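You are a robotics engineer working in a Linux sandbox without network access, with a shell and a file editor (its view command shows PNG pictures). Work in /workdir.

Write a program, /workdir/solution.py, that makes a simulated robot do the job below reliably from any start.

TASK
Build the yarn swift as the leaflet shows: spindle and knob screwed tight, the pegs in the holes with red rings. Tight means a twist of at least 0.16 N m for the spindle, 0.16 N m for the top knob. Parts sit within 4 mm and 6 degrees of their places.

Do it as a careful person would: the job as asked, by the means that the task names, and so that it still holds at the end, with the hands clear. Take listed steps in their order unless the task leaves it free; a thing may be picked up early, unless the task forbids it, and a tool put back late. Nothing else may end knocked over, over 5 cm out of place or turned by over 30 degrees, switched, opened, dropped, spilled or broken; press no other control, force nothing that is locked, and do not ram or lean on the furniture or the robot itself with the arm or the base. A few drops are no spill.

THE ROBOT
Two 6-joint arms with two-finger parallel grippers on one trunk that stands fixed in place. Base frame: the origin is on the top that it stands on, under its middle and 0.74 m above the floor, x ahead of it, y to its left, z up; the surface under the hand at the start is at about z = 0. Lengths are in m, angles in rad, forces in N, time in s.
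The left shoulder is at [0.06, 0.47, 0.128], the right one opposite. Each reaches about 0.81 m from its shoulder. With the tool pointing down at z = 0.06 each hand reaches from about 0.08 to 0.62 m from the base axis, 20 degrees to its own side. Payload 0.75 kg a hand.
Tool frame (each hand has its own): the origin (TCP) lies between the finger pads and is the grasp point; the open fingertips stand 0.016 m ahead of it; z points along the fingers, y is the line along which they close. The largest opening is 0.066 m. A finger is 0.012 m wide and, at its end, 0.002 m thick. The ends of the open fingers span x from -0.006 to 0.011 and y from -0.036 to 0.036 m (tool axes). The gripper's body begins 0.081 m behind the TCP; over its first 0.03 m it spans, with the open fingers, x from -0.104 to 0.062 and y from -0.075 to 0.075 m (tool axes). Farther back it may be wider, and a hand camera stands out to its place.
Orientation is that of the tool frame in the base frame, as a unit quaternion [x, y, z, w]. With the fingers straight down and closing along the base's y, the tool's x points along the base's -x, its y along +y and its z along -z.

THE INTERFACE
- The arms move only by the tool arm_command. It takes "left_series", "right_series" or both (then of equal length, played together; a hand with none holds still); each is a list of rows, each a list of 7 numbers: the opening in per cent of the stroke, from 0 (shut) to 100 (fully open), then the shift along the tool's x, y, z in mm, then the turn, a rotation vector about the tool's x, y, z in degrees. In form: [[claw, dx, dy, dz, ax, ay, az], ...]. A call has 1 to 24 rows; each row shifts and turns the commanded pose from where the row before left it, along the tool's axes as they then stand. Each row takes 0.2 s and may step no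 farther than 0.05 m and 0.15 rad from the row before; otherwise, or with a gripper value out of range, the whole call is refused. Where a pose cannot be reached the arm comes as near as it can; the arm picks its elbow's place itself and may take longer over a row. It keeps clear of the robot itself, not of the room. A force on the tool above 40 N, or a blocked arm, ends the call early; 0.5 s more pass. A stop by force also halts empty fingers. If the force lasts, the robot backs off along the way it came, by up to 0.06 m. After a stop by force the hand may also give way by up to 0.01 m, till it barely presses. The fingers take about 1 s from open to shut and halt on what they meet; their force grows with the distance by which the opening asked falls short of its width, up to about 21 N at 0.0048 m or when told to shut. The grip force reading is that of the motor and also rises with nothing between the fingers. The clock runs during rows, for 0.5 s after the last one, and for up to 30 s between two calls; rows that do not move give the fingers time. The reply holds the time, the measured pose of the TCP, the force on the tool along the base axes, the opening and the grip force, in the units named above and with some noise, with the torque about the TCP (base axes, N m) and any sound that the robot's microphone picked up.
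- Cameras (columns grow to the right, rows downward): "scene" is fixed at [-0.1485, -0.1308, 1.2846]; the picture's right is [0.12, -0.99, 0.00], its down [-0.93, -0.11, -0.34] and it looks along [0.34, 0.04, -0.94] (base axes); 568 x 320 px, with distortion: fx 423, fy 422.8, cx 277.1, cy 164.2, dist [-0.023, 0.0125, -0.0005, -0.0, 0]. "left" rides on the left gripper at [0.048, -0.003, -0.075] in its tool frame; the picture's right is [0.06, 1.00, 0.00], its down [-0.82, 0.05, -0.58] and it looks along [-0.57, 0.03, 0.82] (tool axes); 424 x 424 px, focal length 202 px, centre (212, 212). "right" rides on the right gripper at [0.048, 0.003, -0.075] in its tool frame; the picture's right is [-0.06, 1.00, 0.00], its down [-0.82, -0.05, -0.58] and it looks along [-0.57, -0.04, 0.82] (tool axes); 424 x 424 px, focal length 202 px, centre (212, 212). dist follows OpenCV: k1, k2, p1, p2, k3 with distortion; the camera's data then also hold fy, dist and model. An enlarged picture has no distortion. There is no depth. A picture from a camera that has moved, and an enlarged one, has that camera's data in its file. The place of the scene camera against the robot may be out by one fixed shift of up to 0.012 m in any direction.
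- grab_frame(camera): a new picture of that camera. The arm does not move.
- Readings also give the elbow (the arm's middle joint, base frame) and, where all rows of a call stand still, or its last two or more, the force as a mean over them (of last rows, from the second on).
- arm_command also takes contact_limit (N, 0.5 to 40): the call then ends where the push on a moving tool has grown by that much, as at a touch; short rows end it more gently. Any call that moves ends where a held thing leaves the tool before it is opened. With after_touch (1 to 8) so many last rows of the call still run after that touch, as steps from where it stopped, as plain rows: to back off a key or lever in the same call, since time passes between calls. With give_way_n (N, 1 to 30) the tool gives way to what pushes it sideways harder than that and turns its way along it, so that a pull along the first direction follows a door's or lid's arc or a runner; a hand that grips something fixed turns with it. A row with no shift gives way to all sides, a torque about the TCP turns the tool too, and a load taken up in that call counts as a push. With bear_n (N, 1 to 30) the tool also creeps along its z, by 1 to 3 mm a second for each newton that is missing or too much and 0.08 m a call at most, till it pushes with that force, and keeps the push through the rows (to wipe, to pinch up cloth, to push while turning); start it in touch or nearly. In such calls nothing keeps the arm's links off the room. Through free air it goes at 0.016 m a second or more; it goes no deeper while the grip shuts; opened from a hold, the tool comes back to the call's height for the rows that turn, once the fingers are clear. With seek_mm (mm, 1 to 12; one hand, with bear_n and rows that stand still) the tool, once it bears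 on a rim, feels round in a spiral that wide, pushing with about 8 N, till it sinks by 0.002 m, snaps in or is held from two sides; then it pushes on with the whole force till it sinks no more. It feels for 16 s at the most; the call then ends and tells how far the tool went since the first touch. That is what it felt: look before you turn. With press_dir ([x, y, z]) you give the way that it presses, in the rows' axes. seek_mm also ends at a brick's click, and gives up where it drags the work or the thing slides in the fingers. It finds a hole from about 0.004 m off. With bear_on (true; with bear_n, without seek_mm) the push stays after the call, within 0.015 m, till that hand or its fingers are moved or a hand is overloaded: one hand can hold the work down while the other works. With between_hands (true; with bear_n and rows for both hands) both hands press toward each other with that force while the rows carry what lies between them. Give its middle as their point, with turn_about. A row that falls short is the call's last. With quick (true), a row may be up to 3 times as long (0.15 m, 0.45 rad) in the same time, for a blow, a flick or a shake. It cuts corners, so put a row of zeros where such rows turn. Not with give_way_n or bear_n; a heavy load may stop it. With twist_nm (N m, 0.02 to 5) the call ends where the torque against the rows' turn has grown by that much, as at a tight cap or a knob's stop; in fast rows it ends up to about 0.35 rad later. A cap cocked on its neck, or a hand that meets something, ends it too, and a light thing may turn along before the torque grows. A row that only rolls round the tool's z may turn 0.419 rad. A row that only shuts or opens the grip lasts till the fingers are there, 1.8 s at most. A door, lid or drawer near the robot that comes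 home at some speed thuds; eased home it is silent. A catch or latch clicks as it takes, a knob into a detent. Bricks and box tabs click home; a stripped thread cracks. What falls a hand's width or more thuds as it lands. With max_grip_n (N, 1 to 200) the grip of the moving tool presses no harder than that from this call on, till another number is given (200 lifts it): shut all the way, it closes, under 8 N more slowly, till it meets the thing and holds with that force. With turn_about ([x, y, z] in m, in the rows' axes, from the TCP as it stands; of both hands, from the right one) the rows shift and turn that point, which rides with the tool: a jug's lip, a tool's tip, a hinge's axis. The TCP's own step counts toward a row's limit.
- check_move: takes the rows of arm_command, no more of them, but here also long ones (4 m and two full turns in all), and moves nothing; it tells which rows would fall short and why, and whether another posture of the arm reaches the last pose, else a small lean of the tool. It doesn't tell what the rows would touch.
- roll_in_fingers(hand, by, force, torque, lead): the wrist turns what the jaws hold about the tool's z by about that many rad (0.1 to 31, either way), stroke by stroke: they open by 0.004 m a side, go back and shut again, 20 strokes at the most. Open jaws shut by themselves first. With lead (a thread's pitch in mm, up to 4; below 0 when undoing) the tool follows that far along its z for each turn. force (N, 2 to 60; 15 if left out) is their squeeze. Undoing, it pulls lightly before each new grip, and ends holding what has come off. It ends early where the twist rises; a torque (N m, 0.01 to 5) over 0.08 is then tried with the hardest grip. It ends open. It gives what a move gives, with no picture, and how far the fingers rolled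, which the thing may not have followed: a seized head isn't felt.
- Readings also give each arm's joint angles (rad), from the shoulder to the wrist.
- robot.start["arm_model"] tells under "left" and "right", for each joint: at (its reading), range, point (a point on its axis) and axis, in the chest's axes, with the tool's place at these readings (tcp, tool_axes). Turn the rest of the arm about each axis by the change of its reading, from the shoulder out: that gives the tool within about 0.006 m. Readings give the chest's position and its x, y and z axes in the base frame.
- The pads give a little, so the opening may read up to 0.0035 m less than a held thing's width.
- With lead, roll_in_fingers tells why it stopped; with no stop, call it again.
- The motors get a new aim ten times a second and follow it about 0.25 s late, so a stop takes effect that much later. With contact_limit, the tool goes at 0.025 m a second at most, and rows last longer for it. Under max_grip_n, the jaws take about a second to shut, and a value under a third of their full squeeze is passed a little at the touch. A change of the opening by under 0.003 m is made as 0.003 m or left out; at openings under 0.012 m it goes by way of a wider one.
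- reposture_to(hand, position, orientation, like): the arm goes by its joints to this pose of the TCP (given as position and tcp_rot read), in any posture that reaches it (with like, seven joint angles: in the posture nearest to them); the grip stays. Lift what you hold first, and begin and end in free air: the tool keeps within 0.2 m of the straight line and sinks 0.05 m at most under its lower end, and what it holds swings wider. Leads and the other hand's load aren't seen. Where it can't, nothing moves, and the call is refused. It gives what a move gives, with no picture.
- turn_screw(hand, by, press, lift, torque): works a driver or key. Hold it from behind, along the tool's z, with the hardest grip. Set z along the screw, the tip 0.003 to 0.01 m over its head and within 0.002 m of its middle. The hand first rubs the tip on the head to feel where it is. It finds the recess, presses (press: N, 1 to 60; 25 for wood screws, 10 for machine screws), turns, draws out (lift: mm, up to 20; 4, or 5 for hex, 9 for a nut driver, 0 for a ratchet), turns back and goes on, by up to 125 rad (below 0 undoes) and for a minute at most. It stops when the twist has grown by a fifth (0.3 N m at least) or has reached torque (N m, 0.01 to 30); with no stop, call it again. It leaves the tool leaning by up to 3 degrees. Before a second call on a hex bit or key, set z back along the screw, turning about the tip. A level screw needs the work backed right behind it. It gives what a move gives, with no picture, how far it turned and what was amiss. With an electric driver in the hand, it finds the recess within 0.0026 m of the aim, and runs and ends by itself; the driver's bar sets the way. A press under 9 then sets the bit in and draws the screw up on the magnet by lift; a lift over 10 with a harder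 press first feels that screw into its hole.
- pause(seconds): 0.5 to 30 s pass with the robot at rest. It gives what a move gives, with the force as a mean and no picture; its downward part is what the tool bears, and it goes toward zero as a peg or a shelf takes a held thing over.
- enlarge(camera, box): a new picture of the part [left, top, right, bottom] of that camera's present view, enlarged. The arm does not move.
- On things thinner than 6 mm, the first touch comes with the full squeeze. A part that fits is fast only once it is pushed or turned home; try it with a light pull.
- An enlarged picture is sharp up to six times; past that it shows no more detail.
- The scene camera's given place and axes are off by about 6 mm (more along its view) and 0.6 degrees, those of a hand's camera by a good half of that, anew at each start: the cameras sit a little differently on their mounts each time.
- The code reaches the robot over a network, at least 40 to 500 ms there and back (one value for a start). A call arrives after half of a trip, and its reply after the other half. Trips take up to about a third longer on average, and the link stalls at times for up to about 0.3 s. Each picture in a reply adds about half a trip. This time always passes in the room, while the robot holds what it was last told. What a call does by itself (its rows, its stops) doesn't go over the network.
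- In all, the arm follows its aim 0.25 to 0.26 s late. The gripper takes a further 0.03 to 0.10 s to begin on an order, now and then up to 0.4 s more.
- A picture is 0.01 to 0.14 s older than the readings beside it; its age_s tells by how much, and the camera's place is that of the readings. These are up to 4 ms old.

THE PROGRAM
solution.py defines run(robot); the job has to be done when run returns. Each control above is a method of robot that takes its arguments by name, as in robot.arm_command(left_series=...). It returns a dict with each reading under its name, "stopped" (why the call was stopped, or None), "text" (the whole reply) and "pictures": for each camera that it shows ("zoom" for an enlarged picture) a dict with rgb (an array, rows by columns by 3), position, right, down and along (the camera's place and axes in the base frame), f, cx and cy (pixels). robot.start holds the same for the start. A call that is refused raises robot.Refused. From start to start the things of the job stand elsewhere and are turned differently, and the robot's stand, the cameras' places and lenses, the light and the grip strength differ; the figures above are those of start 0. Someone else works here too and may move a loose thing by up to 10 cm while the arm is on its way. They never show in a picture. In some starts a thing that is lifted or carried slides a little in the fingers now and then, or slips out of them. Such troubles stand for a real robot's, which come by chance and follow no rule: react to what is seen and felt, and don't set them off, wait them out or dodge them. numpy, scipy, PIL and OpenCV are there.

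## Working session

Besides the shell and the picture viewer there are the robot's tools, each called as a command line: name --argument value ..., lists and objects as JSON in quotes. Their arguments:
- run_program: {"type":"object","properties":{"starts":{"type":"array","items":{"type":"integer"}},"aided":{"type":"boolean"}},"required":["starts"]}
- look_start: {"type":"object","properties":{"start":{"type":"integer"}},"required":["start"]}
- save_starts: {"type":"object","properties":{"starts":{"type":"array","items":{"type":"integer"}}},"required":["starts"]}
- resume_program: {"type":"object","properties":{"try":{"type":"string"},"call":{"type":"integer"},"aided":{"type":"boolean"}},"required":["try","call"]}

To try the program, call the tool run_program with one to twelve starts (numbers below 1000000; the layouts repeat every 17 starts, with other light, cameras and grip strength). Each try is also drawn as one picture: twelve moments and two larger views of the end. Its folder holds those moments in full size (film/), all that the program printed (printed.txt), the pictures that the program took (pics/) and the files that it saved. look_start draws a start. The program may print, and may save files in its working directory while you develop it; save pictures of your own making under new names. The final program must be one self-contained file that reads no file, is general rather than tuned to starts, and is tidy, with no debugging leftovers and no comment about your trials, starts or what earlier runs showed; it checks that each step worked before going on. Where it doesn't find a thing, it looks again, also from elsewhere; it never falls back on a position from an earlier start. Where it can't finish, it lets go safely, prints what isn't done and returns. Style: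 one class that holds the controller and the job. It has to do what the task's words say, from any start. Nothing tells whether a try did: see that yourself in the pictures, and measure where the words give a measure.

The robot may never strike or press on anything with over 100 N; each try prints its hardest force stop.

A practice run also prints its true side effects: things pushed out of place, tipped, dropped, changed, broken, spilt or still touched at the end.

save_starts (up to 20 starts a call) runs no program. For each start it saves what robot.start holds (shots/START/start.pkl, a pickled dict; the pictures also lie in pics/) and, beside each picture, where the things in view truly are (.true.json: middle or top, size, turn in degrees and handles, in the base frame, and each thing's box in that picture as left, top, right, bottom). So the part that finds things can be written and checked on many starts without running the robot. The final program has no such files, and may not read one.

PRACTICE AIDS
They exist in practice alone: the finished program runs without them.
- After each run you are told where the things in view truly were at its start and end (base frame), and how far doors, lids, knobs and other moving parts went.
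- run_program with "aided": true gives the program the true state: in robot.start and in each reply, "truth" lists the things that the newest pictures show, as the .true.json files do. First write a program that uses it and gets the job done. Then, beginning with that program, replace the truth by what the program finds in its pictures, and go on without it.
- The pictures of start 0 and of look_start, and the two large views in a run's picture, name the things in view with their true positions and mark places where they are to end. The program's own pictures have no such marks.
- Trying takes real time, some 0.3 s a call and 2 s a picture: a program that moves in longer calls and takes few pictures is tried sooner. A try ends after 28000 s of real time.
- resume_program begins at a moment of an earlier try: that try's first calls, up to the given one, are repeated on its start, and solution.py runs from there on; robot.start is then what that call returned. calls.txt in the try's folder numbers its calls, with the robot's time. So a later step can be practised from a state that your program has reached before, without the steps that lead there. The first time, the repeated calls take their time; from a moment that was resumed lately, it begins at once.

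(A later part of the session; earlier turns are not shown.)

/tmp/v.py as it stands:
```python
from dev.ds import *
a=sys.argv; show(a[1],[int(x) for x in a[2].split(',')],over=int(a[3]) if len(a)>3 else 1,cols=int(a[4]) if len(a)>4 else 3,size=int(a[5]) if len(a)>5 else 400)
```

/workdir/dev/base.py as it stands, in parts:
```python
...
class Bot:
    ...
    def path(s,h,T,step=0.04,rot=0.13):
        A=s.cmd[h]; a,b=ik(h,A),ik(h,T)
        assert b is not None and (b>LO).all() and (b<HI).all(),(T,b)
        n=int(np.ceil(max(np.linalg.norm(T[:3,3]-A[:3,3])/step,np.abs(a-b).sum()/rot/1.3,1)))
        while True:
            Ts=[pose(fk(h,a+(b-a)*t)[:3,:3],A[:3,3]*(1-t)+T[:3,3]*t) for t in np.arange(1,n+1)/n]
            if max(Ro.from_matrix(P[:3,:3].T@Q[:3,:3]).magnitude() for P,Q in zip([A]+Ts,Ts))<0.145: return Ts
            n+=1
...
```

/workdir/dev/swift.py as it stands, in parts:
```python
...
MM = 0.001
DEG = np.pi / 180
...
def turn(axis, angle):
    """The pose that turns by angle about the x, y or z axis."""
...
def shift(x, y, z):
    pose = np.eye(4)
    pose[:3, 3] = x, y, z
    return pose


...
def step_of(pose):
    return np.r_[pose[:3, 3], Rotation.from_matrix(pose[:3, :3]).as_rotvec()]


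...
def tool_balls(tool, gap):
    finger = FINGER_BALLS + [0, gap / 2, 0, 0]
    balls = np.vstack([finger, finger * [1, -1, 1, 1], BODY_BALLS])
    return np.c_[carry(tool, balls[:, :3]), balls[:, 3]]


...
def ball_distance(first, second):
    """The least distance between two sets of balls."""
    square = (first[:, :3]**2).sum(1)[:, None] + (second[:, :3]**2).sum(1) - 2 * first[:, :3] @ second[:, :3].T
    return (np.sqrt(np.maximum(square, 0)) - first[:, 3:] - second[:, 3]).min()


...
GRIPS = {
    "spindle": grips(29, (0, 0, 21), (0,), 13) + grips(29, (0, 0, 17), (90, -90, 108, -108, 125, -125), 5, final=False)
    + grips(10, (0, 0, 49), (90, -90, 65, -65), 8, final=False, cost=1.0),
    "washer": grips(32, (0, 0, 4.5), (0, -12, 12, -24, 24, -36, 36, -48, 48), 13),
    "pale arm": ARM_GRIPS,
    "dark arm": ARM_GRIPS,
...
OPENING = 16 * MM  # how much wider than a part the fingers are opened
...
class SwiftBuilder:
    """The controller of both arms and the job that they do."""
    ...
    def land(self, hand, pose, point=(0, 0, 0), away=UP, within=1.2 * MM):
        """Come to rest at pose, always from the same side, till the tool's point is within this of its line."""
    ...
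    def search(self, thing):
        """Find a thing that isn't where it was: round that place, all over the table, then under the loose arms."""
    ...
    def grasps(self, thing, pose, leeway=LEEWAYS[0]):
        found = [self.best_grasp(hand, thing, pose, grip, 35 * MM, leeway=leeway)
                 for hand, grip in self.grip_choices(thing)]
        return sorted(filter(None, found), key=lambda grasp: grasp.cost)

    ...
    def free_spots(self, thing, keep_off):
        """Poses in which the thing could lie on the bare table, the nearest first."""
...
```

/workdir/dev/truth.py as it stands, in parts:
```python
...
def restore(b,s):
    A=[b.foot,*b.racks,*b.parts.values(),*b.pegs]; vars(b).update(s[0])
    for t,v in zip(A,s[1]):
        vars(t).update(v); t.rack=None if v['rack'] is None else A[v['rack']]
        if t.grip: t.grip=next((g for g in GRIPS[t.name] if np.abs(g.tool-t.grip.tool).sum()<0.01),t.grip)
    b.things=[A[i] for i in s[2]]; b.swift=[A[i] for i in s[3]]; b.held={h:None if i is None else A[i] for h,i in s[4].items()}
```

```bash
cd /workdir && sed -n 60,184p src/b_shapes.py; ls runs/044_start158
```

```text
    outline += [(-a, b) for a, b in outline[::-1]]
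    lines = [((a, side, b), (c, side, d)) for (a, b), (c, d) in zip(outline, np.roll(outline, 1, 0))
             for side in (-y, y)] + [((a, -y, b), (a, y, b)) for a, b in outline]
    found = [line_points(np.array(a), np.array(b), max(2 * MM, abs(a[0] - b[0]) / 40)) for a, b in lines]
    for at, radius in holes:
        faces = (floor, z - mouth) if notch and at == 0 else (0, z)
        found += [ring_points([at, 0, face], radius, 24 if at == 0 else 12) for face in faces]
    found = [np.vstack(item) for item in zip(*found)]

    def inside(points):
        along, across, up = np.abs(points[..., 0]), np.abs(points[..., 1]), points[..., 2]
        solid = (along < x) & (across < y) & (up > 0) & (up < z) & ~((along < half) & (up > low) & (up < high))
        for at, radius in holes:
            solid &= np.hypot(points[..., 0] - at, across) > radius + 0.1 * MM
        return solid

    skin = np.array(list(itertools.product(np.linspace(-x, x, int(length / 14)), (-y, y), (0, z))))
    return Record(colour=colour, inside=inside, edges=lambda eye: found, round=False, skin=skin,
                  middle=z / 2 * UP, size=np.hypot(x, y),
                  blocks=lambda pose: [block(pose, (-x, x), (-y, y), (0, z))])


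def joined(things):
    """One shape, in the axes of the first, for things that are fixed to each other."""
    parts = [(thing.shape, invert(things[0].pose) @ thing.pose) for thing in things]

    def edges(eye):
        found = [(pose, *shape.edges(carry(invert(pose), eye))) for shape, pose in parts]
        return (np.vstack([carry(pose, points) for pose, points, _ in found]),
                np.vstack([tangents @ pose[:3, :3].T for pose, _, tangents in found]))

    return Record(edges=edges, middle=things[0].shape.middle,
                  inside=lambda points: np.any([shape.inside(carry(invert(pose), points)) for shape, pose in parts], 0))


ARMS = ("pale arm", "dark arm")
FOOT_TOP = 34 * MM
PEG_HOLES = [side * at * MM for side in (-1, 1) for at in (120, 150, 180)]
ARM_HOLES = [(0, 5.3)] + [(at / MM, 4.7) for at in PEG_HOLES]
SHAPES = {
    "foot": turned("pale", [(75, 0), (75, 27), (67, 34)], [(75, 0, 34)], marks=[(8, 34), (4, 34)], smooth=(0, 1, 2)),
    "spindle": turned("brown", [(3, 0), (4, 1.5), (4, 10.3), (14.5, 10.3), (14.5, 31.5), (5, 31.5), (5, 59), (4, 59),
                                (4, 67.5), (3, 69)], [(4, 0, 10), (15, 10, 32), (5, 32, 69)]),
    "washer": turned("white", [(16, 0.8), (16, 6.8), (15, 8)], [(16, 0, 8)], 5.5, [(5.5, 7), (6, 8)]),
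    "pale arm": plank("pale", 400, 30, 18, ARM_HOLES, (9, 18)),
    "dark arm": plank("brown", 400, 30, 18, ARM_HOLES, (0, 9)),
    "knob": turned("red", [(14.45, 1), (14.7, 16.9), (11.7, 22.5)], [(15, 0, 24)], marks=[(4.2, 1), (14.7, 11.8)],
                   smooth=(1,)),
    "peg": turned("pale", [(4.75, 0), (4.75, 16), (8, 16), (8, 88), (10.4, 93.7), (10.4, 100), (6, 106)],
                  [(5, 0, 16), (8, 16, 88), (10.5, 88, 106)]),
    "rack": plank("pale", 150, 60, 24),
}


def resting(name, height, tilt=0.0):
    """The part's pose with its middle at this height (mm) over the origin, tipped by tilt (degrees) about x."""
    return shift(0, 0, height * MM) @ turn("x", tilt * DEG) @ shift(*-SHAPES[name].middle)


def leaning(name, tilt, slope=0.0):
    """The part's pose with its lowest point on the table, tipped by tilt about x and by slope about y (degrees)."""
    pose = turn("y", slope * DEG) @ resting(name, 0, tilt)
    return shift(0, 0, -carry(pose, SHAPES[name].skin)[:, 2].min()) @ pose


ARM_RESTS = [(21, 0), (9, 0), (27, 90), (27, -90), (15, 90), (15, -90), (18, 30), (18, -30), (21, 180), (9, 180)]
RESTS = {name: [resting(name, *rest) for rest in rests] for name, rests in {
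    "foot": [(17, 0)], "rack": [(12, 0)], "pale arm": ARM_RESTS, "dark arm": ARM_RESTS,
    "peg": [(61, 0), (9, 88)], "spindle": [(14.5, 90), (12, 104), (18, 76), (34.5, 0)],
    "knob": [(11.25, 0), (11.25, 180), (14.5, 90), (14.5, 120)], "washer": [(4, 0), (16, 90)]}.items()}
# How a part may lie after a fall: on top of a rack or the foot, or leaning on something.
ARM_LEANS = [(tilt, side * slope) for tilt in (0, 90) for slope in (3, 6, 10, 15, 22) for side in (-1, 1)]
ODD_RESTS = {name: [shift(0, 0, floor) @ leaning(name, tilt) for floor in (24 * MM, FOOT_TOP) for tilt in tilts]
             + [leaning(name, *lean) for lean in leans] for name, (tilts, leans) in {
    "pale arm": ((0, 90), ARM_LEANS), "dark arm": ((0, 90), ARM_LEANS),
    "peg": ((88,), [(tilt,) for tilt in (20, 45, 60, 75, 105, 120, 135)]),
    "spindle": ((0, 76, 90, 104), [(tilt,) for tilt in (35, 55, 125, 145)]),
    "knob": ((0, 90, 180), [(45,), (145,)]), "washer": ((0,), [(25,), (50,), (70,)])}.items()}


def grips(width, place, pitches, ahead=0.0, rolls=(0,), final=True, cost=0.0):
    """Tool poses in a part's axes that hold its point place (mm) this far ahead of the TCP, at several pitches."""
    return [Record(width=width * MM, final=final, cost=cost + 0.006 * abs(pitch) * final,
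                   tool=shift(*np.array(place) * MM) @ turn("x", roll * DEG) @ turn("y", (180 - pitch) * DEG)
                   @ shift(-FINGERTIP[0] * (pitch != 0), 0, -(ahead + 4 * abs(np.sin(2 * pitch * DEG))) * MM))
            for pitch in pitches for roll in rolls]


ARM_GRIPS = (grips(30, (32, 0, 9), (0, -12, 12, -25, 25, -38), 10)
             + grips(18, (45, 0, 9), (0, -20, 20, -35), 9, (90, -90), False)
             + grips(30, (45, 0, 9), (0, -20, 20, -35), 10, (180,), False))
GRIPS = {
    "spindle": grips(29, (0, 0, 21), (0,), 13) + grips(29, (0, 0, 17), (90, -90, 108, -108, 125, -125), 5, final=False)
    + grips(10, (0, 0, 49), (90, -90, 65, -65), 8, final=False, cost=1.0),
    "washer": grips(32, (0, 0, 4.5), (0, -12, 12, -24, 24, -36, 36, -48, 48), 13),
    "pale arm": ARM_GRIPS,
    "dark arm": ARM_GRIPS,
    "knob": grips(29, (0, 0, 12), (0,), 9.5)
    + grips(29, (0, 0, 12), (-15, 15, -30, 30, -45, 45, 90, -90), 6, final=False)
    + grips(29, (0, 0, 9), (180, 155, -155), 10, final=False),
    "peg": grips(21, (0, 0, 97), (0, -12, 15, 30, 42), 4) + grips(16, (0, 0, 58), (55, -70, -90), 9, cost=0.4)
    + grips(16, (0, 0, 58), (90,), 9, final=False),
}
# Where the fingertips may press on a large thing to drag it, from its middle.
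PRESS_SPOTS = {"foot": np.vstack([ring_points([0, 0, 0], radius, 16)[0] for radius in (0.04, 0.06)]),
               "peg": np.outer([0, -0.025, 0.025], UP),
               **dict.fromkeys(ARMS, np.outer([-190, -150, -100, -60, -25, 25, 60, 100, 150, 190], (MM, 0, 0)))}


def seat(height, depth, nose=0.0, yaw=0.0):
    """Where a part sits on the foot (a peg: on its hole), how deep it goes on and how high its nose is; in mm."""
    return Record(place=shift(0, 0, height * MM) @ turn("z", yaw), depth=depth * MM, nose=nose * MM * UP)


SEATS = {"spindle": seat(24, 10), "washer": seat(56, 37), "pale arm": seat(64, 29),
         "dark arm": seat(64, 20, 9, np.pi / 2), "knob": seat(83, 10), "peg": seat(2, 16)}
STROKE = 5.2  # how far the wrist rolls in one stroke
LEAD = 1.25 * MM / (2 * np.pi)  # how far a screw sinks for each radian
MOST_SINK = 4.8 * MM  # in one stroke, so that the fingertips stay off what lies under the screw
TIGHT, AMPLE = 0.21, 0.25  # N m beyond the torque that is read while a screw runs free: the least, and the aim
RUNNING_PRESS = 4  # N
# How far the command is moved for each N that is read too much: sideways, and upward per square metre of reach.
SIDE_GIVE, GIVE = 0.3 * MM, 4.5 * MM
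SCREWS = ("spindle", "knob")
ROCKING = (0, -2 * DEG, 2 * DEG)  # how an arm may tilt on the spindle
calls.txt
ck0.pkl
ck120.pkl
ck148.pkl
ck159.pkl
ck163.pkl
ck165.pkl
ck167.pkl
ck169.pkl
ck171.pkl
ck173.pkl
ck62.pkl
film
film.png
first.pkl
out.txt
p
pics
printed.txt
replies.txt
solution.py
swift_used.py
```

```bash
cd /workdir && cat > /tmp/o.py <<'EOF'
import sys; sys.path.insert(0,'/workdir/dev')
from truth import *
import pickle,time
np.set_printoptions(precision=2,suppress=True,linewidth=200)
def load(run,n):
    ck=pickle.load(open(glob.glob(f'/workdir/runs/*{run}/ck{n}.pkl')[0],'rb'))
    r=Record(start=pickle.load(open('/workdir/shots/0/start.pkl','rb')),Refused=KeyError)
    b=SwiftBuilder(r); restore(b,ck['s']); b.state=ck['state']; b.note=lambda *x:print(*x); return b
EOF
cat > /tmp/t.py <<'EOF'
exec(open('/tmp/o.py').read())
b=load('044_start158',163); t=b.parts['spindle']
print(t.grip, step_of(t.in_tool)/([MM]*3+[DEG]*3))
picks=b.picks(t)
t0=time.time()
for spot in itertools.islice(b.free_spots(t,()),0,40,4):
    there=b.grasps(t,spot); print(spot[:3,3],[(g.hand,[i for i,x in enumerate(GRIPS['spindle']) if x is g.grip],round(g.cost,1)) for g in there])
def sweep(tool, width):
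    return np.vstack([tool_balls(tool, width)] + [tool_balls(tool @ shift(0, 0, -back), width + OPENING) for back in (0, 0.015, 0.03, 0.05)])
for name,G in (('swung',t.grip),('nominal',GRIPS['spindle'][0])):
  giving=sweep(G.tool,G.width)
  for i,g in enumerate(GRIPS['spindle']):
    print(name,i,np.array([ball_distance(giving,sweep(turn('z',s*DEG)@g.tool,g.width)) for s in range(0,360,45)])/MM)
EOF
tools/py /tmp/t.py; tools/py /tmp/v.py 044_start158 97,102,133,159 1
```

```text
namespace(width=0.029, final=False, cost=0.0, tool=array([[-0.97,  0.  , -0.26, -0.  ],
       [ 0.  ,  1.  , -0.01, -0.  ],
       [ 0.26, -0.01, -0.96,  0.03],
       [ 0.  ,  0.  ,  0.  ,  1.  ]])) [-11.65   0.42  29.51   0.22 164.8   -0.99]
[ 0.27 -0.55  0.01] [('right', [1], np.float64(0.5)), ('right', [3], np.float64(0.5)), ('right', [2], np.float64(0.5)), ('right', [4], np.float64(0.6)), ('right', [5], np.float64(0.9)), ('right', [7], np.float64(1.4)), ('right', [9], np.float64(1.4)), ('right', [8], np.float64(1.4)), ('right', [10], np.float64(1.6))]
[ 0.27 -0.58  0.01] [('right', [1], np.float64(0.5)), ('right', [2], np.float64(0.5)), ('right', [3], np.float64(0.5)), ('right', [4], np.float64(0.5)), ('right', [7], np.float64(1.4)), ('right', [9], np.float64(1.4)), ('right', [8], np.float64(1.4)), ('right', [10], np.float64(1.5))]
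[ 0.26 -0.58  0.01] [('right', [1], np.float64(0.5)), ('right', [2], np.float64(0.5)), ('right', [4], np.float64(0.5)), ('right', [3], np.float64(0.5)), ('right', [7], np.float64(1.4)), ('right', [8], np.float64(1.4)), ('right', [9], np.float64(1.5)), ('right', [10], np.float64(1.6))]
[ 0.27 -0.53  0.01] [('right', [1], np.float64(0.5)), ('right', [3], np.float64(0.5)), ('right', [2], np.float64(1.1)), ('right', [4], np.float64(1.3)), ('right', [7], np.float64(1.4)), ('right', [9], np.float64(1.4)), ('right', [8], np.float64(1.4)), ('right', [10], np.float64(1.5))]
[ 0.26 -0.59  0.01] [('right', [1], np.float64(0.5)), ('right', [2], np.float64(0.5)), ('right', [4], np.float64(0.5)), ('right', [3], np.float64(0.5)), ('right', [6], np.float64(1.1)), ('right', [5], np.float64(1.1)), ('right', [7], np.float64(1.4)), ('right', [8], np.float64(1.4)), ('right', [9], np.float64(1.5)), ('right', [10], np.float64(1.6))]
[ 0.15 -0.32  0.01] [('right', [1], np.float64(0.5)), ('right', [2], np.float64(0.6)), ('right', [3], np.float64(1.2)), ('right', [7], np.float64(1.4)), ('right', [8], np.float64(1.5)), ('right', [9], np.float64(1.5)), ('right', [10], np.float64(2.1))]
[ 0.32 -0.56  0.01] [('right', [1], np.float64(0.5)), ('right', [2], np.float64(0.5)), ('right', [4], np.float64(0.5)), ('right', [3], np.float64(0.5)), ('right', [6], np.float64(0.6)), ('right', [5], np.float64(0.6)), ('right', [7], np.float64(1.4)), ('right', [9], np.float64(1.4)), ('right', [8], np.float64(1.4)), ('right', [10], np.float64(1.5))]
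[ 0.12 -0.23  0.01] [('right', [2], np.float64(0.7)), ('right', [1], np.float64(0.7)), ('right', [3], np.float64(1.4)), ('right', [8], np.float64(1.4)), ('right', [7], np.float64(1.5)), ('right', [10], np.float64(1.5)), ('right', [9], np.float64(1.6))]
[ 0.33 -0.57  0.01] [('right', [1], np.float64(0.5)), ('right', [3], np.float64(0.5)), ('right', [4], np.float64(0.5)), ('right', [2], np.float64(0.5)), ('right', [6], np.float64(0.7)), ('right', [5], np.float64(0.7)), ('right', [7], np.float64(1.4)), ('right', [9], np.float64(1.4)), ('right', [8], np.float64(1.4)), ('right', [10], np.float64(1.6))]
[ 0.13 -0.23  0.01] [('right', [2], np.float64(0.7)), ('right', [1], np.float64(0.7)), ('right', [4], np.float64(1.2)), ('right', [3], np.float64(1.2)), ('right', [8], np.float64(1.4)), ('right', [7], np.float64(1.5)), ('right', [10], np.float64(1.6)), ('right', [9], np.float64(1.6))]
swung 0 [-55.32 -49.97 -49.97 -49.97 -50.74 -49.97 -49.97 -49.97]
swung 1 [ -6.31  -6.65  -1.51  -8.78 -39.02  -8.71  -1.47  -7.28]
swung 2 [-3.75 -6.7  -1.19 -4.77 -5.59 -4.39 -1.39 -7.21]
swung 3 [-4.03 -5.   -0.63 -5.23 -4.08 -5.57 -0.62 -5.35]
swung 4 [-3.16 -4.49 -0.74 -2.4  -4.68 -2.15 -0.73 -4.2 ]
swung 5 [-3.87 -1.52 -0.65 -5.24 -2.51 -5.05 -0.87 -1.55]
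swung 6 [-2.51 -4.46  0.95 -1.55 -3.92 -1.52  1.32 -3.78]
swung 7 [ -8.35 -15.88 -17.93 -17.4  -38.59 -18.08 -17.96 -16.35]
swung 8 [-17.23 -17.29 -17.31 -16.16  -7.37 -15.9  -16.55 -16.53]
swung 9 [ -7.96 -20.77 -22.36 -25.23 -44.6  -25.62 -23.6  -21.63]
swung 10 [-31.06 -24.11 -24.65 -18.85  -5.66 -18.68 -24.64 -23.53]
nominal 0 [-84. -84. -84. -84. -84. -84. -84. -84.]
nominal 1 [-4.66 -8.98  3.3  -7.23 -3.94 -7.23  3.3  -8.98]
nominal 2 [-3.   -6.39  4.68 -7.47 -4.54 -7.47  4.68 -6.39]
nominal 3 [-3.19 -4.2   4.96 -4.64 -4.28 -4.64  4.96 -4.2 ]
nominal 4 [-3.24 -3.65  5.91 -3.65 -2.39 -3.65  5.91 -3.65]
nominal 5 [-3.56 -4.09  5.84 -4.09 -3.26 -4.09  5.84 -4.09]
nominal 6 [-2.91 -3.51  6.83 -1.35 -2.8  -1.35  6.83 -3.51]
nominal 7 [ -7.94 -16.62 -16.69 -17.42 -15.   -17.42 -16.69 -16.62]
nominal 8 [ -8.4  -17.84 -13.04 -16.93  -7.82 -16.93 -13.04 -17.84]
nominal 9 [-11.53 -22.99 -22.28 -21.11 -38.62 -21.11 -22.28 -22.99]
nominal 10 [-27.6  -20.83 -26.48 -19.21 -19.72 -19.21 -26.48 -20.83]
```

View /workdir/view/a.png

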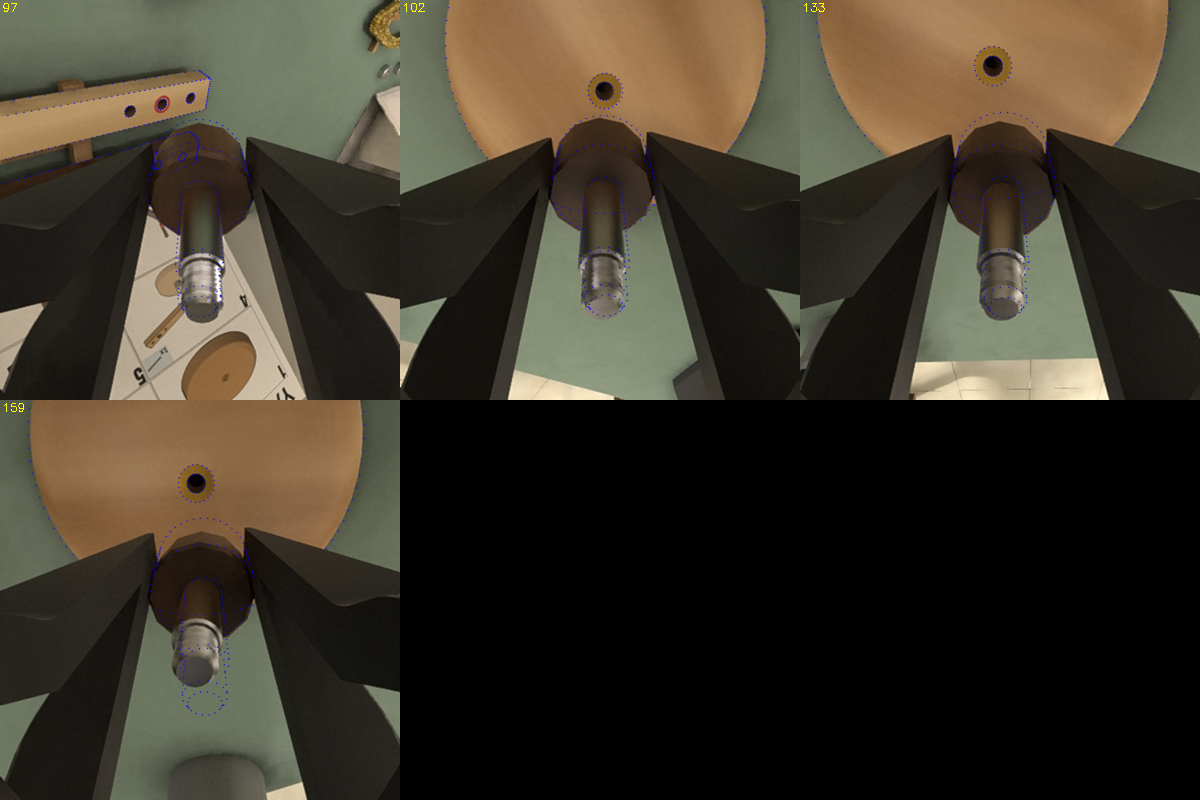

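```bash
cd /workdir && cat > /tmp/thr.py <<'EOF'
import glob,re,sys
for f in sorted(sum((glob.glob('runs/%s*/out.txt'%r) for r in sys.argv[1:]),[])):
    L=open(f).read().split('\n'); step=''
    for i,l in enumerate(L):
        if '=====' in l: step=l.split('=====')[1].split(' real')[0].split()[-1]
        if re.match(r'\d+ \d+ rim',l):
            hand=[x for x in L[:i] if 'in hand' in x][-1]; h=[float(x) for x in re.search(r'\[(.*?)\]',hand)[1].split()]
            rim=float(l.split()[3]); out=[]; land=None
            for x in L[i+1:i+20]:
                if ' land' in x: land=[float(v) for v in re.search(r'\[(.*?)\]',x)[1].split()]
                m=re.match(r'\d+ \d+ lower (\S+) \S+ \[(.*?)\] \[(.*?)\]',x) or re.match(r'\d+ \d+ wiggle \S+ (\S+) \[(.*?)\] \[(.*?)\]',x)
                if m: out.append('%.1f(%s)%.0fN'%(float(m[1])-rim,','.join('%.1f'%float(v) for v in m[2].split()),float(m[3].split(',')[2])))
                if 'first stroke' in x: out.append('OK %.1f'%float(x.split()[-1])); break
                if 'TROUBLE' in x: out.append('FAIL'); break
            print(f[5:17],step[:4],'x%.1f p%.1f'%(h[0],h[4]),'land %.1f,%.1f'%tuple(land[:2]) if land else '',*out)
EOF
python3 /tmp/thr.py 042 044 038 037 036
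```

```text
036_start102 spin x0.2 p-0.7 land -0.6,-0.5 -0.4(0.6,0.4)11N -1.6(2.0,0.6)11N OK 2.3
036_start102 knob x-0.1 p0.2 land -0.3,-0.3 -2.3(0.9,-0.2)12N OK 0.8
036_start106 spin x-2.7 p2.0 land -0.6,-0.4 -2.7(-1.3,-0.5)17N OK 1.5
036_start106 knob x0.2 p-0.3 land 0.2,0.6 -2.2(0.3,0.6)18N OK 1.2
036_start107 spin x-2.6 p0.6 land -0.1,0.3 -2.5(1.0,-0.3)15N OK 1.4
036_start107 knob x-0.2 p0.4 land 0.3,-0.4 -2.0(1.2,-0.5)12N OK 1.1
036_start109 spin x-2.7 p1.2 land 0.2,-0.8 -2.3(-0.3,-0.1)14N OK 1.5
036_start109 knob x1.9 p0.3 land 0.2,0.1 -2.2(-0.2,0.1)14N OK 1.4
036_start110 spin x-2.3 p3.5 land 0.2,-0.5 -2.3(-0.2,-0.3)14N OK 1.4
036_start110 knob x-0.1 p-0.1 land -0.7,-0.2 -2.4(-0.2,1.0)13N OK 1.0
036_start111 spin x-3.3 p1.3 land -0.5,-0.6 -1.7(0.9,1.1)13N OK -0.1
036_start111 spin x-9.1 p1.6 land -0.1,-0.2 -2.3(-0.1,-0.2)15N OK 1.3
036_start111 knob x-0.3 p-0.4 land 0.7,-0.2 -2.3(1.2,0.5)15N OK 1.4
036_start112 spin x-1.3 p2.9 land -0.1,-0.7 -2.4(-0.4,-0.3)14N OK 1.6
036_start112 knob x0.1 p0.3 land -0.3,0.8 -2.6(0.8,1.0)16N OK 1.1
036_start113 spin x-2.2 p1.3 land 0.3,-0.0 -2.5(0.1,-0.6)13N OK 1.4
036_start113 knob x0.7 p-0.3 land 0.6,0.2 -2.4(1.2,0.1)14N OK 1.0
036_start115 spin x0.1 p0.2 land 0.2,0.1 -2.2(0.1,-0.1)18N OK 1.3
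036_start115 knob x-1.6 p-3.8 land -0.7,-0.4 -2.2(0.2,-0.7)15N OK 1.3
036_start116 spin x-4.5 p1.5 land -0.1,-0.3 -1.9(0.1,0.3)14N OK -0.3
036_start116 spin x-4.3 p-0.6 land -0.4,-0.0 -2.4(-0.9,-0.2)15N OK 1.2
036_start116 knob x0.0 p0.3 land 0.5,0.3 -2.3(0.3,-0.3)15N OK 1.0
036_start117 spin x-0.8 p1.6 land 0.4,-0.6 -2.8(-0.0,-0.3)20N OK 0.8
036_start117 knob x-0.7 p-7.1 land 0.1,-0.3 -2.6(0.4,-0.3)25N OK 1.1
036_start118 spin x-0.1 p-0.7 land -0.5,0.0 0.1(-0.0,0.9)9N -1.5(1.7,1.6)10N OK 1.7
036_start118 knob x1.1 p0.3 land -0.7,0.1 -2.4(0.3,1.1)13N OK 1.6
038_start119 spin x0.1 p1.3 land 0.2,-0.0 -2.2(-0.1,0.1)16N OK 1.5
038_start119 knob x-0.0 p-0.2 land -0.5,0.1 -2.1(0.4,1.1)12N OK 1.3
038_start120 spin x-2.3 p1.6 land -0.3,0.1 -2.5(-0.1,0.0)16N OK 1.5
038_start120 knob x-1.3 p0.1 land -0.2,0.5 -2.1(0.9,1.1)16N OK 1.3
038_start121 spin x-1.9 p0.9 land -0.5,-0.1 -2.0(0.3,1.2)12N OK 2.5
038_start121 knob x0.9 p0.3 land 0.6,-0.4 -2.4(0.1,1.2)15N OK 1.1
038_start122 spin x-2.6 p1.7 land 0.6,0.5 -2.8(-0.3,-0.4)12N OK 1.5
038_start124 spin x-2.1 p0.0 land -0.7,-0.4 -2.6(0.5,0.7)8N OK 1.9
038_start124 knob x-0.9 p-0.2 land 0.3,-0.4 -2.3(-0.3,0.8)15N OK 1.1
038_start125 spin x-2.8 p1.7 land 0.1,0.3 -0.0(0.2,0.6)14N -2.5(-0.1,-0.8)10N OK 1.4
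038_start125 knob x0.4 p-4.0 land -0.7,-0.2 -2.7(0.5,-0.2)13N OK 1.0
038_start126 spin x-3.0 p1.1 land -0.3,-0.1 -2.0(-0.4,-0.5)16N OK 1.7
038_start126 knob x1.8 p-0.4 land -0.7,0.1 -2.2(1.0,-0.1)12N OK 1.2
038_start127 spin x0.4 p0.0 land -0.2,-0.2 -2.3(-0.5,0.2)14N OK 1.3
038_start127 knob x0.8 p0.1 land -0.3,0.5 -2.1(-0.3,1.1)13N OK 1.5
038_start129 spin x0.3 p0.2 land 0.2,-0.7 -0.3(0.6,1.2)10N -2.9(1.1,0.2)8N OK 1.3
038_start129 knob x-0.3 p0.2 land -0.1,-0.3 -2.0(1.0,-0.3)14N OK 1.2
038_start131 spin x-1.1 p-0.0 land 0.7,0.5 -0.1(0.9,1.0)11N -2.7(0.8,0.6)13N OK 0.7
038_start131 knob x1.4 p-0.0 land 0.4,0.2 -2.0(0.6,-0.3)14N OK 0.9
038_start133 spin x-1.9 p1.1 land -0.7,0.3 -1.5(0.5,1.2)13N OK -0.0
038_start133 spin x-3.0 p3.3 land 0.1,0.6 -2.5(-0.4,0.9)14N OK 1.4
038_start133 knob x-0.7 p0.2 land 0.2,0.1 -2.2(-0.1,0.2)14N OK 1.4
038_start134 spin x-1.0 p2.3 land 0.1,0.8 -2.4(0.2,0.6)22N OK 1.4
042_start137 spin x-1.4 p1.8 land -0.0,0.5 -2.6(0.1,0.5)15N OK 1.3
042_start137 knob x-0.7 p0.3 land 0.4,0.5 -2.0(0.6,0.9)10N OK 1.3
042_start139 spin x-1.7 p-0.2 land 0.6,-0.2 -2.3(0.2,0.9)14N OK 1.6
042_start139 knob x0.7 p-0.2 land -0.2,-0.6 -2.3(0.2,1.2)13N OK 0.8
042_start140 spin x-0.4 p-0.6 land 0.8,-0.4 -2.3(0.9,-0.3)17N OK 1.2
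042_start140 knob x0.6 p-3.9 land 0.8,0.4 -2.7(0.3,0.3)16N OK 1.2
042_start141 spin x-4.0 p1.5 land -0.1,0.7 -1.1(1.2,1.6)9N -2.1(1.2,1.4)4N OK 3.0
042_start141 knob x-1.2 p-0.2 land -0.2,0.1 -2.0(0.8,0.5)13N OK 1.4
042_start145 spin x-1.4 p1.0 land -0.6,0.2 -0.2(0.1,1.4)14N -0.6(0.8,1.8)13N -1.9(1.2,1.2)12N OK 0.1
042_start145 spin x-2.7 p2.2 land -0.0,0.1 -2.5(0.1,-0.2)17N OK 1.3
042_start145 knob x0.6 p0.3 land 0.0,-0.4 -2.1(1.4,-0.3)13N OK 1.5
042_start146 spin x-0.7 p-0.1 land 0.3,-0.4 -2.5(0.6,0.7)13N OK 1.3
042_start146 knob x-0.4 p0.3 land -0.1,0.6 -2.3(0.7,0.8)12N OK 1.2
042_start147 spin x-0.9 p2.4 land 0.2,-0.6 -2.4(-0.1,-0.8)14N OK 1.7
042_start147 knob x1.7 p0.4 land 0.8,0.1 -2.2(0.6,-0.4)13N OK 1.0
042_start148 spin x0.5 p0.0 land -0.4,0.1 -2.8(-0.3,-0.3)15N OK 0.6
042_start148 knob x0.3 p0.2 land -0.2,0.2 -2.2(-0.1,-0.3)11N OK 1.0
042_start149 spin x-1.0 p0.1 land 0.4,0.0 -2.7(0.7,-0.4)19N OK 1.1
042_start149 knob x0.1 p0.6 land 0.3,-0.2 -2.3(0.8,-0.7)16N OK 1.0
042_start150 spin x-2.9 p1.6 land 0.3,0.2 -2.1(-0.3,-0.4)16N OK 1.6
042_start150 knob x-0.3 p-0.2 land 0.7,0.3 -1.9(0.8,0.4)14N OK 1.2
042_start151 spin x-2.2 p1.2 land 0.5,-0.3 -2.3(-0.1,0.4)19N OK 2.0
042_start151 knob x-0.1 p-0.1 land -0.1,0.1 -2.1(0.3,1.1)16N OK 1.0
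042_start152 spin x-4.0 p2.4 land 0.5,-0.2 -2.0(-0.1,-0.3)13N OK 1.5
042_start152 knob x1.5 p-0.1 land -0.0,-0.1 -2.2(-0.2,0.7)15N OK 1.1
044_start154 spin x-1.9 p1.4 land 0.3,0.6 -2.8(1.0,0.9)14N OK 1.5
044_start154 knob x-1.0 p-0.3 land 0.1,0.5 -2.3(1.2,-0.1)14N OK 1.4
044_start157 spin x-3.2 p1.7 land 0.1,-0.6 -2.4(-0.1,-0.0)16N OK 1.6
044_start157 knob x-4.5 p-0.4 land 0.1,0.4 -2.8(1.6,1.5)13N OK 1.1
044_start158 spin x-4.3 p1.7 land -0.7,0.1 -1.0(2.4,1.9)12N -0.8(2.1,0.4)10N -0.8(2.5,0.9)11N FAIL
044_start158 spin x-3.7 p-3.4 land -0.5,-0.1 -0.8(2.6,0.2)11N -1.0(2.5,0.0)14N -1.0(2.3,-0.2)13N FAIL
044_start159 spin x-2.3 p1.6 land 0.7,-0.2 -2.5(0.7,-0.3)16N OK 1.4
044_start159 knob x0.9 p-0.6 land 0.3,0.4 -2.3(0.9,0.2)14N OK 1.1
044_start160 spin x-2.7 p2.1 land -0.1,0.2 -2.4(0.1,0.4)16N OK 1.9
044_start160 knob x0.3 p0.6 land 0.7,-0.0 -1.0(1.6,0.8)14N -1.2(1.7,0.9)15N -1.2(1.8,0.8)15N FAIL
044_start160 knob x0.0 p0.6 land -0.2,0.9 -1.7(0.9,0.7)14N OK 1.7
044_start161 spin x-1.1 p2.2 land -0.6,-0.3 -2.5(-1.0,0.0)14N OK 1.4
044_start161 knob x1.0 p-0.2 land -0.0,-0.4 -2.2(0.1,0.2)13N OK 1.3
044_start162 spin x-2.9 p1.9 land 0.2,-0.3 -2.5(-0.4,-0.2)17N OK 1.7
044_start162 knob x0.3 p-0.2 land 0.2,-0.2 -2.2(0.8,-0.2)14N OK 1.6
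044_start164 spin x0.2 p0.0 land 0.3,-0.1 -2.4(1.0,-0.0)12N OK 1.2
044_start164 knob x-0.1 p-0.2 land -0.3,-0.7 -2.4(1.1,1.0)12N OK 1.1
044_start165 spin x-0.6 p2.1 land -0.3,-0.1 -2.5(0.4,-0.1)14N OK 1.4
044_start165 knob x-1.3 p-0.1 land -0.5,0.4 -2.0(1.2,0.5)13N OK 1.0
044_start168 spin x-2.1 p0.7 land -0.1,0.4 -2.7(-0.1,0.5)21N OK 1.3
044_start168 knob x-0.7 p-2.4 land 0.2,0.0 -2.4(0.5,0.9)19N OK 1.0
044_start170 spin x-3.4 p1.9 land 0.7,-0.0 -2.4(0.3,0.3)14N OK 1.3
044_start170 knob x-1.0 p-0.2 land -0.5,-0.3 -2.5(0.6,0.3)15N OK 0.8
044_start172 spin x0.5 p0.4 land 0.3,0.1 -2.3(0.3,-0.1)17N OK 1.2
044_start172 knob x1.0 p0.2 land 0.4,-0.2 -2.2(0.8,0.2)16N OK 1.0
```

```bash
cd /workdir && cat > /tmp/ho.py <<'EOF'
import glob,re,sys
V=lambda x:[float(v) for v in re.search(r'\[(.*?)\]',x)[1].split()]
for f in sorted(sum((glob.glob('runs/%s*/out.txt'%r) for r in sys.argv[1:]),[])):
    L=open(f).read().split('\n')
    for i,l in enumerate(L):
        if ' way spindle' in l and l.split()[4]!=l.split()[5]:
            out=[]; n=0
            for x in L[i+1:i+40]:
                if 'last look' in x: n+=1; 
                if n==2:
                    if 'last look' in x: out.append('look %.1f,%.1f,%.1f'%tuple(V(x)[:3]))
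                    if ' land' in x: land='land %.1f,%.1f,%.1f'%tuple(V(x))
                    if 'reached' in x: out+= [land,'reached %.1f,%.1f,%.1f'%tuple(V(x))]
                    if 'gap' in x: out.append('gap %.1f'%float(x.split()[-1]))
                    if 'in hand' in x: v=V(x); out.append('hand %.1f,%.1f p%.1f'%(v[0],v[2],v[4]))
                if 'sight' in x or 'TROUBLE' in x: break
            print(f[5:17],*l.split()[4:6],*out)
EOF
python3 /tmp/ho.py 042 044 038 036; grep -n "FINGERTIP =" src/*.py; sed -n '/^def tool_balls/,/^def /p' src/a_geometry.py
```

```text
036_start102 left right look -0.3,0.9,0.2 land 0.0,0.6,0.7 reached 1.0,-5.7,1.2 gap 28.6 hand 0.5,-0.3 p-0.6 hand 0.2,-0.1 p-0.7
036_start106 left right look -1.2,0.2,0.2 land 0.3,0.1,0.3 reached 1.0,-0.0,-0.5 gap 28.6 hand -2.9,1.9 p2.1 hand -2.7,1.9 p2.0
036_start107 left right look 0.1,-0.6,0.2 land -0.1,1.0,0.2 reached 1.6,0.7,0.8 gap 28.5 hand -2.0,-0.9 p-0.2 hand -2.6,-0.3 p0.6
036_start109 left right look 0.1,-0.8,1.9 land 0.2,0.7,0.2 reached 0.5,0.3,0.2 gap 27.9 hand -1.4,-0.3 p-0.0 hand -2.7,0.8 p1.2
036_start110 left right
036_start110 left right look 0.3,5.0,2.4
036_start110 left right
036_start111 left right look -2.4,-0.8,1.2 land 0.5,0.1,-0.6 reached 1.2,1.1,-1.0 gap 28.0 hand -2.1,1.4 p-0.3 hand -3.3,2.7 p1.3
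036_start112 left right look 0.2,0.8,0.3 land 0.9,-0.9,0.6 reached -0.8,-0.9,0.7 gap 28.1 hand -0.3,2.6 p1.7 hand -1.3,4.0 p2.9
036_start113 left right look 1.4,-0.8,3.8 land 0.1,0.9,0.0 reached 0.1,-1.4,-0.4 gap 28.1 hand -0.9,1.2 p-0.2 hand -2.2,2.6 p1.3
036_start115 left right look -0.7,-0.5,2.9 land 0.0,-0.1,0.9 reached -0.3,0.1,-1.0 gap 28.7 hand 0.3,1.9 p-0.4 hand 0.1,3.0 p0.2
036_start116 left right look -1.7,-0.6,-1.2 land 0.2,1.3,-1.7 reached 1.5,-0.8,-1.0 gap 27.8 hand -2.5,1.3 p-0.3 hand -4.5,3.4 p1.5
036_start117 left right look 1.1,-0.6,4.7 land -0.1,-0.4,1.4 reached -0.1,-1.9,-0.6 gap 28.4 hand 0.2,1.1 p-0.0 hand -0.8,2.3 p1.6
036_start118 left right look -2.7,-0.1,-0.0 land 0.8,1.1,0.1 reached 0.0,-2.6,0.4 gap 28.8 hand -0.1,-0.1 p-0.8 hand -0.1,-0.1 p-0.7
038_start119 left right look -0.9,-0.7,1.6 land 0.8,0.9,-0.9 reached 0.3,-1.0,0.1 gap 28.6 hand 0.9,0.8 p0.1 hand 0.1,1.6 p1.3
038_start120 left right look 2.1,-1.0,1.5 land 0.2,-0.3,-0.5 reached 0.4,0.5,0.8 gap 28.1 hand -1.9,0.1 p1.3 hand -2.3,0.6 p1.6
038_start121 left right
038_start121 left right look 0.1,-0.9,2.1 land 0.2,0.6,-0.5 reached 2.0,0.5,0.0 gap 28.4 hand -1.5,3.7 p1.0 hand -1.9,4.0 p0.9
038_start122 left right look -3.0,0.2,-2.4 land -0.7,-0.7,-0.0 reached 0.5,-0.0,0.4 gap 28.5 hand -3.0,0.6 p2.0 hand -2.6,0.3 p1.7
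038_start124 left right look -1.4,-0.6,-0.1 land -0.1,0.4,-0.4 reached 2.5,1.6,0.9 gap 28.7 hand -1.9,-0.6 p-0.0 hand -2.1,-0.5 p0.0
038_start125 left right look -0.1,0.1,-0.7 land 0.2,0.2,-0.6 reached 2.2,0.5,-0.1 gap 28.6 hand -1.6,-0.2 p0.1 hand -2.8,1.0 p1.7
038_start126 left right look -2.0,0.1,1.8 land -0.1,0.1,0.3 reached 0.9,-0.2,0.6 gap 27.9 hand -3.3,1.0 p1.3 hand -3.0,0.7 p1.1
038_start127 left right look -2.8,0.5,1.0 land 0.8,0.1,-1.2 reached 0.9,-1.5,0.8 gap 28.7 hand 0.2,1.4 p0.9 hand 0.4,1.1 p0.0
038_start129 left right look -0.0,0.6,0.3 land 0.1,-0.2,-1.0 reached -0.6,1.2,0.3 gap 28.7 hand -0.9,2.7 p1.9 hand 0.3,1.4 p0.2
038_start131 left right look 0.6,0.8,-1.5 land -0.3,0.1,0.3 reached 0.5,-2.2,0.5 gap 28.8 hand -1.0,1.4 p-0.2 hand -1.1,1.6 p-0.0
038_start133 left right
038_start133 left right look -2.9,-1.1,-1.3 land 0.4,0.6,-2.5 reached -0.1,-0.1,0.0 gap 28.1 hand -0.9,-0.0 p-0.1 hand -1.9,0.9 p1.1
038_start134 left right
038_start134 left right look -0.9,0.9,3.4 land 0.3,-0.1,-0.8 reached -0.4,-0.2,-0.5 gap 27.8 hand -1.0,1.4 p1.7 hand -1.0,6.1 p2.3
042_start137 left right look 0.9,-1.8,1.1 land 0.5,0.4,-0.0 reached 0.7,0.8,0.6 gap 28.6 hand 0.2,-0.8 p-0.1 hand -1.4,1.0 p1.8
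042_start139 left right look -3.2,0.2,0.2 land -0.7,0.4,-0.7 reached 0.6,-0.2,-0.1 gap 28.6 hand -1.8,1.0 p-0.2 hand -1.7,0.9 p-0.2
042_start140 left right look -0.6,0.3,0.0 land 0.4,-0.1,-0.7 reached 0.4,-2.8,0.2 gap 28.5 hand -2.3,1.5 p1.1 hand -0.4,-0.3 p-0.6
042_start141 left right look -0.4,0.8,-0.5 land 0.1,-0.1,0.1 reached 2.5,1.1,1.0 gap 28.6 hand -2.6,-0.6 p-0.1 hand -4.0,0.7 p1.5
042_start145 left right look 0.0,-0.3,0.1 land 0.5,1.3,-0.8 reached 0.9,-0.5,1.1 gap 27.8 hand -0.4,-1.2 p-0.4 hand -1.4,0.1 p1.0
042_start146 left right look -0.1,0.1,-0.8 land -0.5,0.6,-0.2 reached 0.8,-0.8,1.0 gap 28.8 hand -0.7,1.1 p0.2 hand -0.7,1.0 p-0.1
042_start147 left right look -0.0,0.9,1.7 land 0.9,0.6,0.5 reached -2.2,-1.7,0.1 gap 27.9 hand 1.0,0.7 p0.5 hand -0.9,2.9 p2.4
042_start148 left right look 0.2,0.5,-2.5 land -0.9,0.1,-1.0 reached -0.5,-3.4,-0.8 gap 28.5 hand 0.6,1.6 p0.2 hand 0.5,1.7 p0.0
042_start149 left right look -1.4,-0.8,0.8 land 1.0,-0.7,-0.9 reached 0.7,-0.2,0.5 gap 28.5 hand -0.6,-0.4 p-0.3 hand -1.0,0.3 p0.1
042_start150 left right look -2.6,-0.1,0.2 land -0.0,1.0,-0.4 reached -0.4,0.0,-0.0 gap 28.0 hand -1.3,0.5 p0.1 hand -2.9,2.0 p1.6
042_start151 left right look -0.3,-2.3,4.0 land -0.6,-0.2,0.1 reached 1.1,0.5,0.9 gap 28.8 hand -0.6,-3.5 p-0.5 hand -2.2,-1.8 p1.2
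042_start152 left right look -2.9,-0.4,0.6 land -0.3,0.4,-1.1 reached 1.3,1.2,0.1 gap 28.5 hand -2.2,0.4 p0.1 hand -4.0,2.2 p2.4
044_start154 left right
044_start154 left right look 1.9,-1.3,3.0 land -0.1,-0.2,-1.0 reached -0.0,-3.6,1.1 gap 28.3 hand -0.9,-0.2 p-0.1 hand -1.9,1.0 p1.4
044_start157 left right look -0.1,-0.2,0.7 land -0.3,0.6,0.8 reached 2.3,0.9,1.0 gap 28.5 hand -3.1,0.7 p1.5 hand -3.2,0.9 p1.7
044_start158 left right look -1.7,-0.8,0.1 land -0.9,-0.3,-0.3 reached 2.1,0.5,0.5 gap 28.3 hand -2.6,-1.7 p-0.2 hand -4.3,-0.0 p1.7
044_start159 left right look -0.4,0.3,-0.2 land 0.3,-0.9,0.1 reached 2.1,0.5,0.8 gap 28.6 hand -2.6,0.6 p1.9 hand -2.3,0.2 p1.6
044_start160 left right look 0.0,-0.3,2.1 land 0.7,0.4,0.3 reached -0.7,-1.0,0.2 gap 28.1 hand -0.7,0.5 p0.3 hand -2.7,2.4 p2.1
044_start161 left right look 4.0,-1.0,-0.4 land -1.2,0.7,-1.1 reached 0.3,-2.6,-0.3 gap 28.4 hand 0.7,1.1 p0.4 hand -1.1,3.0 p2.2
044_start162 left right look 0.0,-0.1,1.0 land 0.6,0.1,-0.7 reached 1.4,-0.3,-0.0 gap 27.9 hand -1.3,-0.6 p-0.1 hand -2.9,1.1 p1.9
044_start164 left right look 1.8,-0.1,3.5 land 0.5,0.5,-0.8 reached -1.2,0.2,-1.0 gap 27.9 hand 0.4,1.8 p-0.1 hand 0.2,2.1 p0.0
044_start165 left right look -0.4,0.6,-2.6 land 0.1,-0.2,-0.3 reached -1.2,-2.8,0.9 gap 28.5 hand 0.3,0.7 p0.3 hand -0.6,3.6 p2.1
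044_start168 left right look -0.4,-1.3,2.9 land 1.1,0.5,-0.4 reached 0.7,-0.2,0.6 gap 28.6 hand -2.1,-0.4 p0.8 hand -2.1,-0.3 p0.7
044_start170 left right
044_start170 left right
044_start170 left right
044_start170 left right look -1.2,0.2,0.5 land -0.6,-0.2,-0.7 reached 0.2,-1.4,0.3 gap 28.5 hand -1.8,1.0 p0.2 hand -3.4,2.8 p1.9
044_start172 left right look -0.8,0.6,2.5 land 0.9,0.3,-1.7 reached -0.8,-1.4,-0.7 gap 28.6 hand -1.2,3.3 p2.2 hand 0.5,1.3 p0.4
src/a_geometry.py:111:FINGERTIP = np.array([2.5, 0, 16]) * MM
def tool_balls(tool, gap):
    finger = FINGER_BALLS + [0, gap / 2, 0, 0]
    balls = np.vstack([finger, finger * [1, -1, 1, 1], BODY_BALLS])
    return np.c_[carry(tool, balls[:, :3]), balls[:, 3]]


def arm_balls(hand, q, gap):
```

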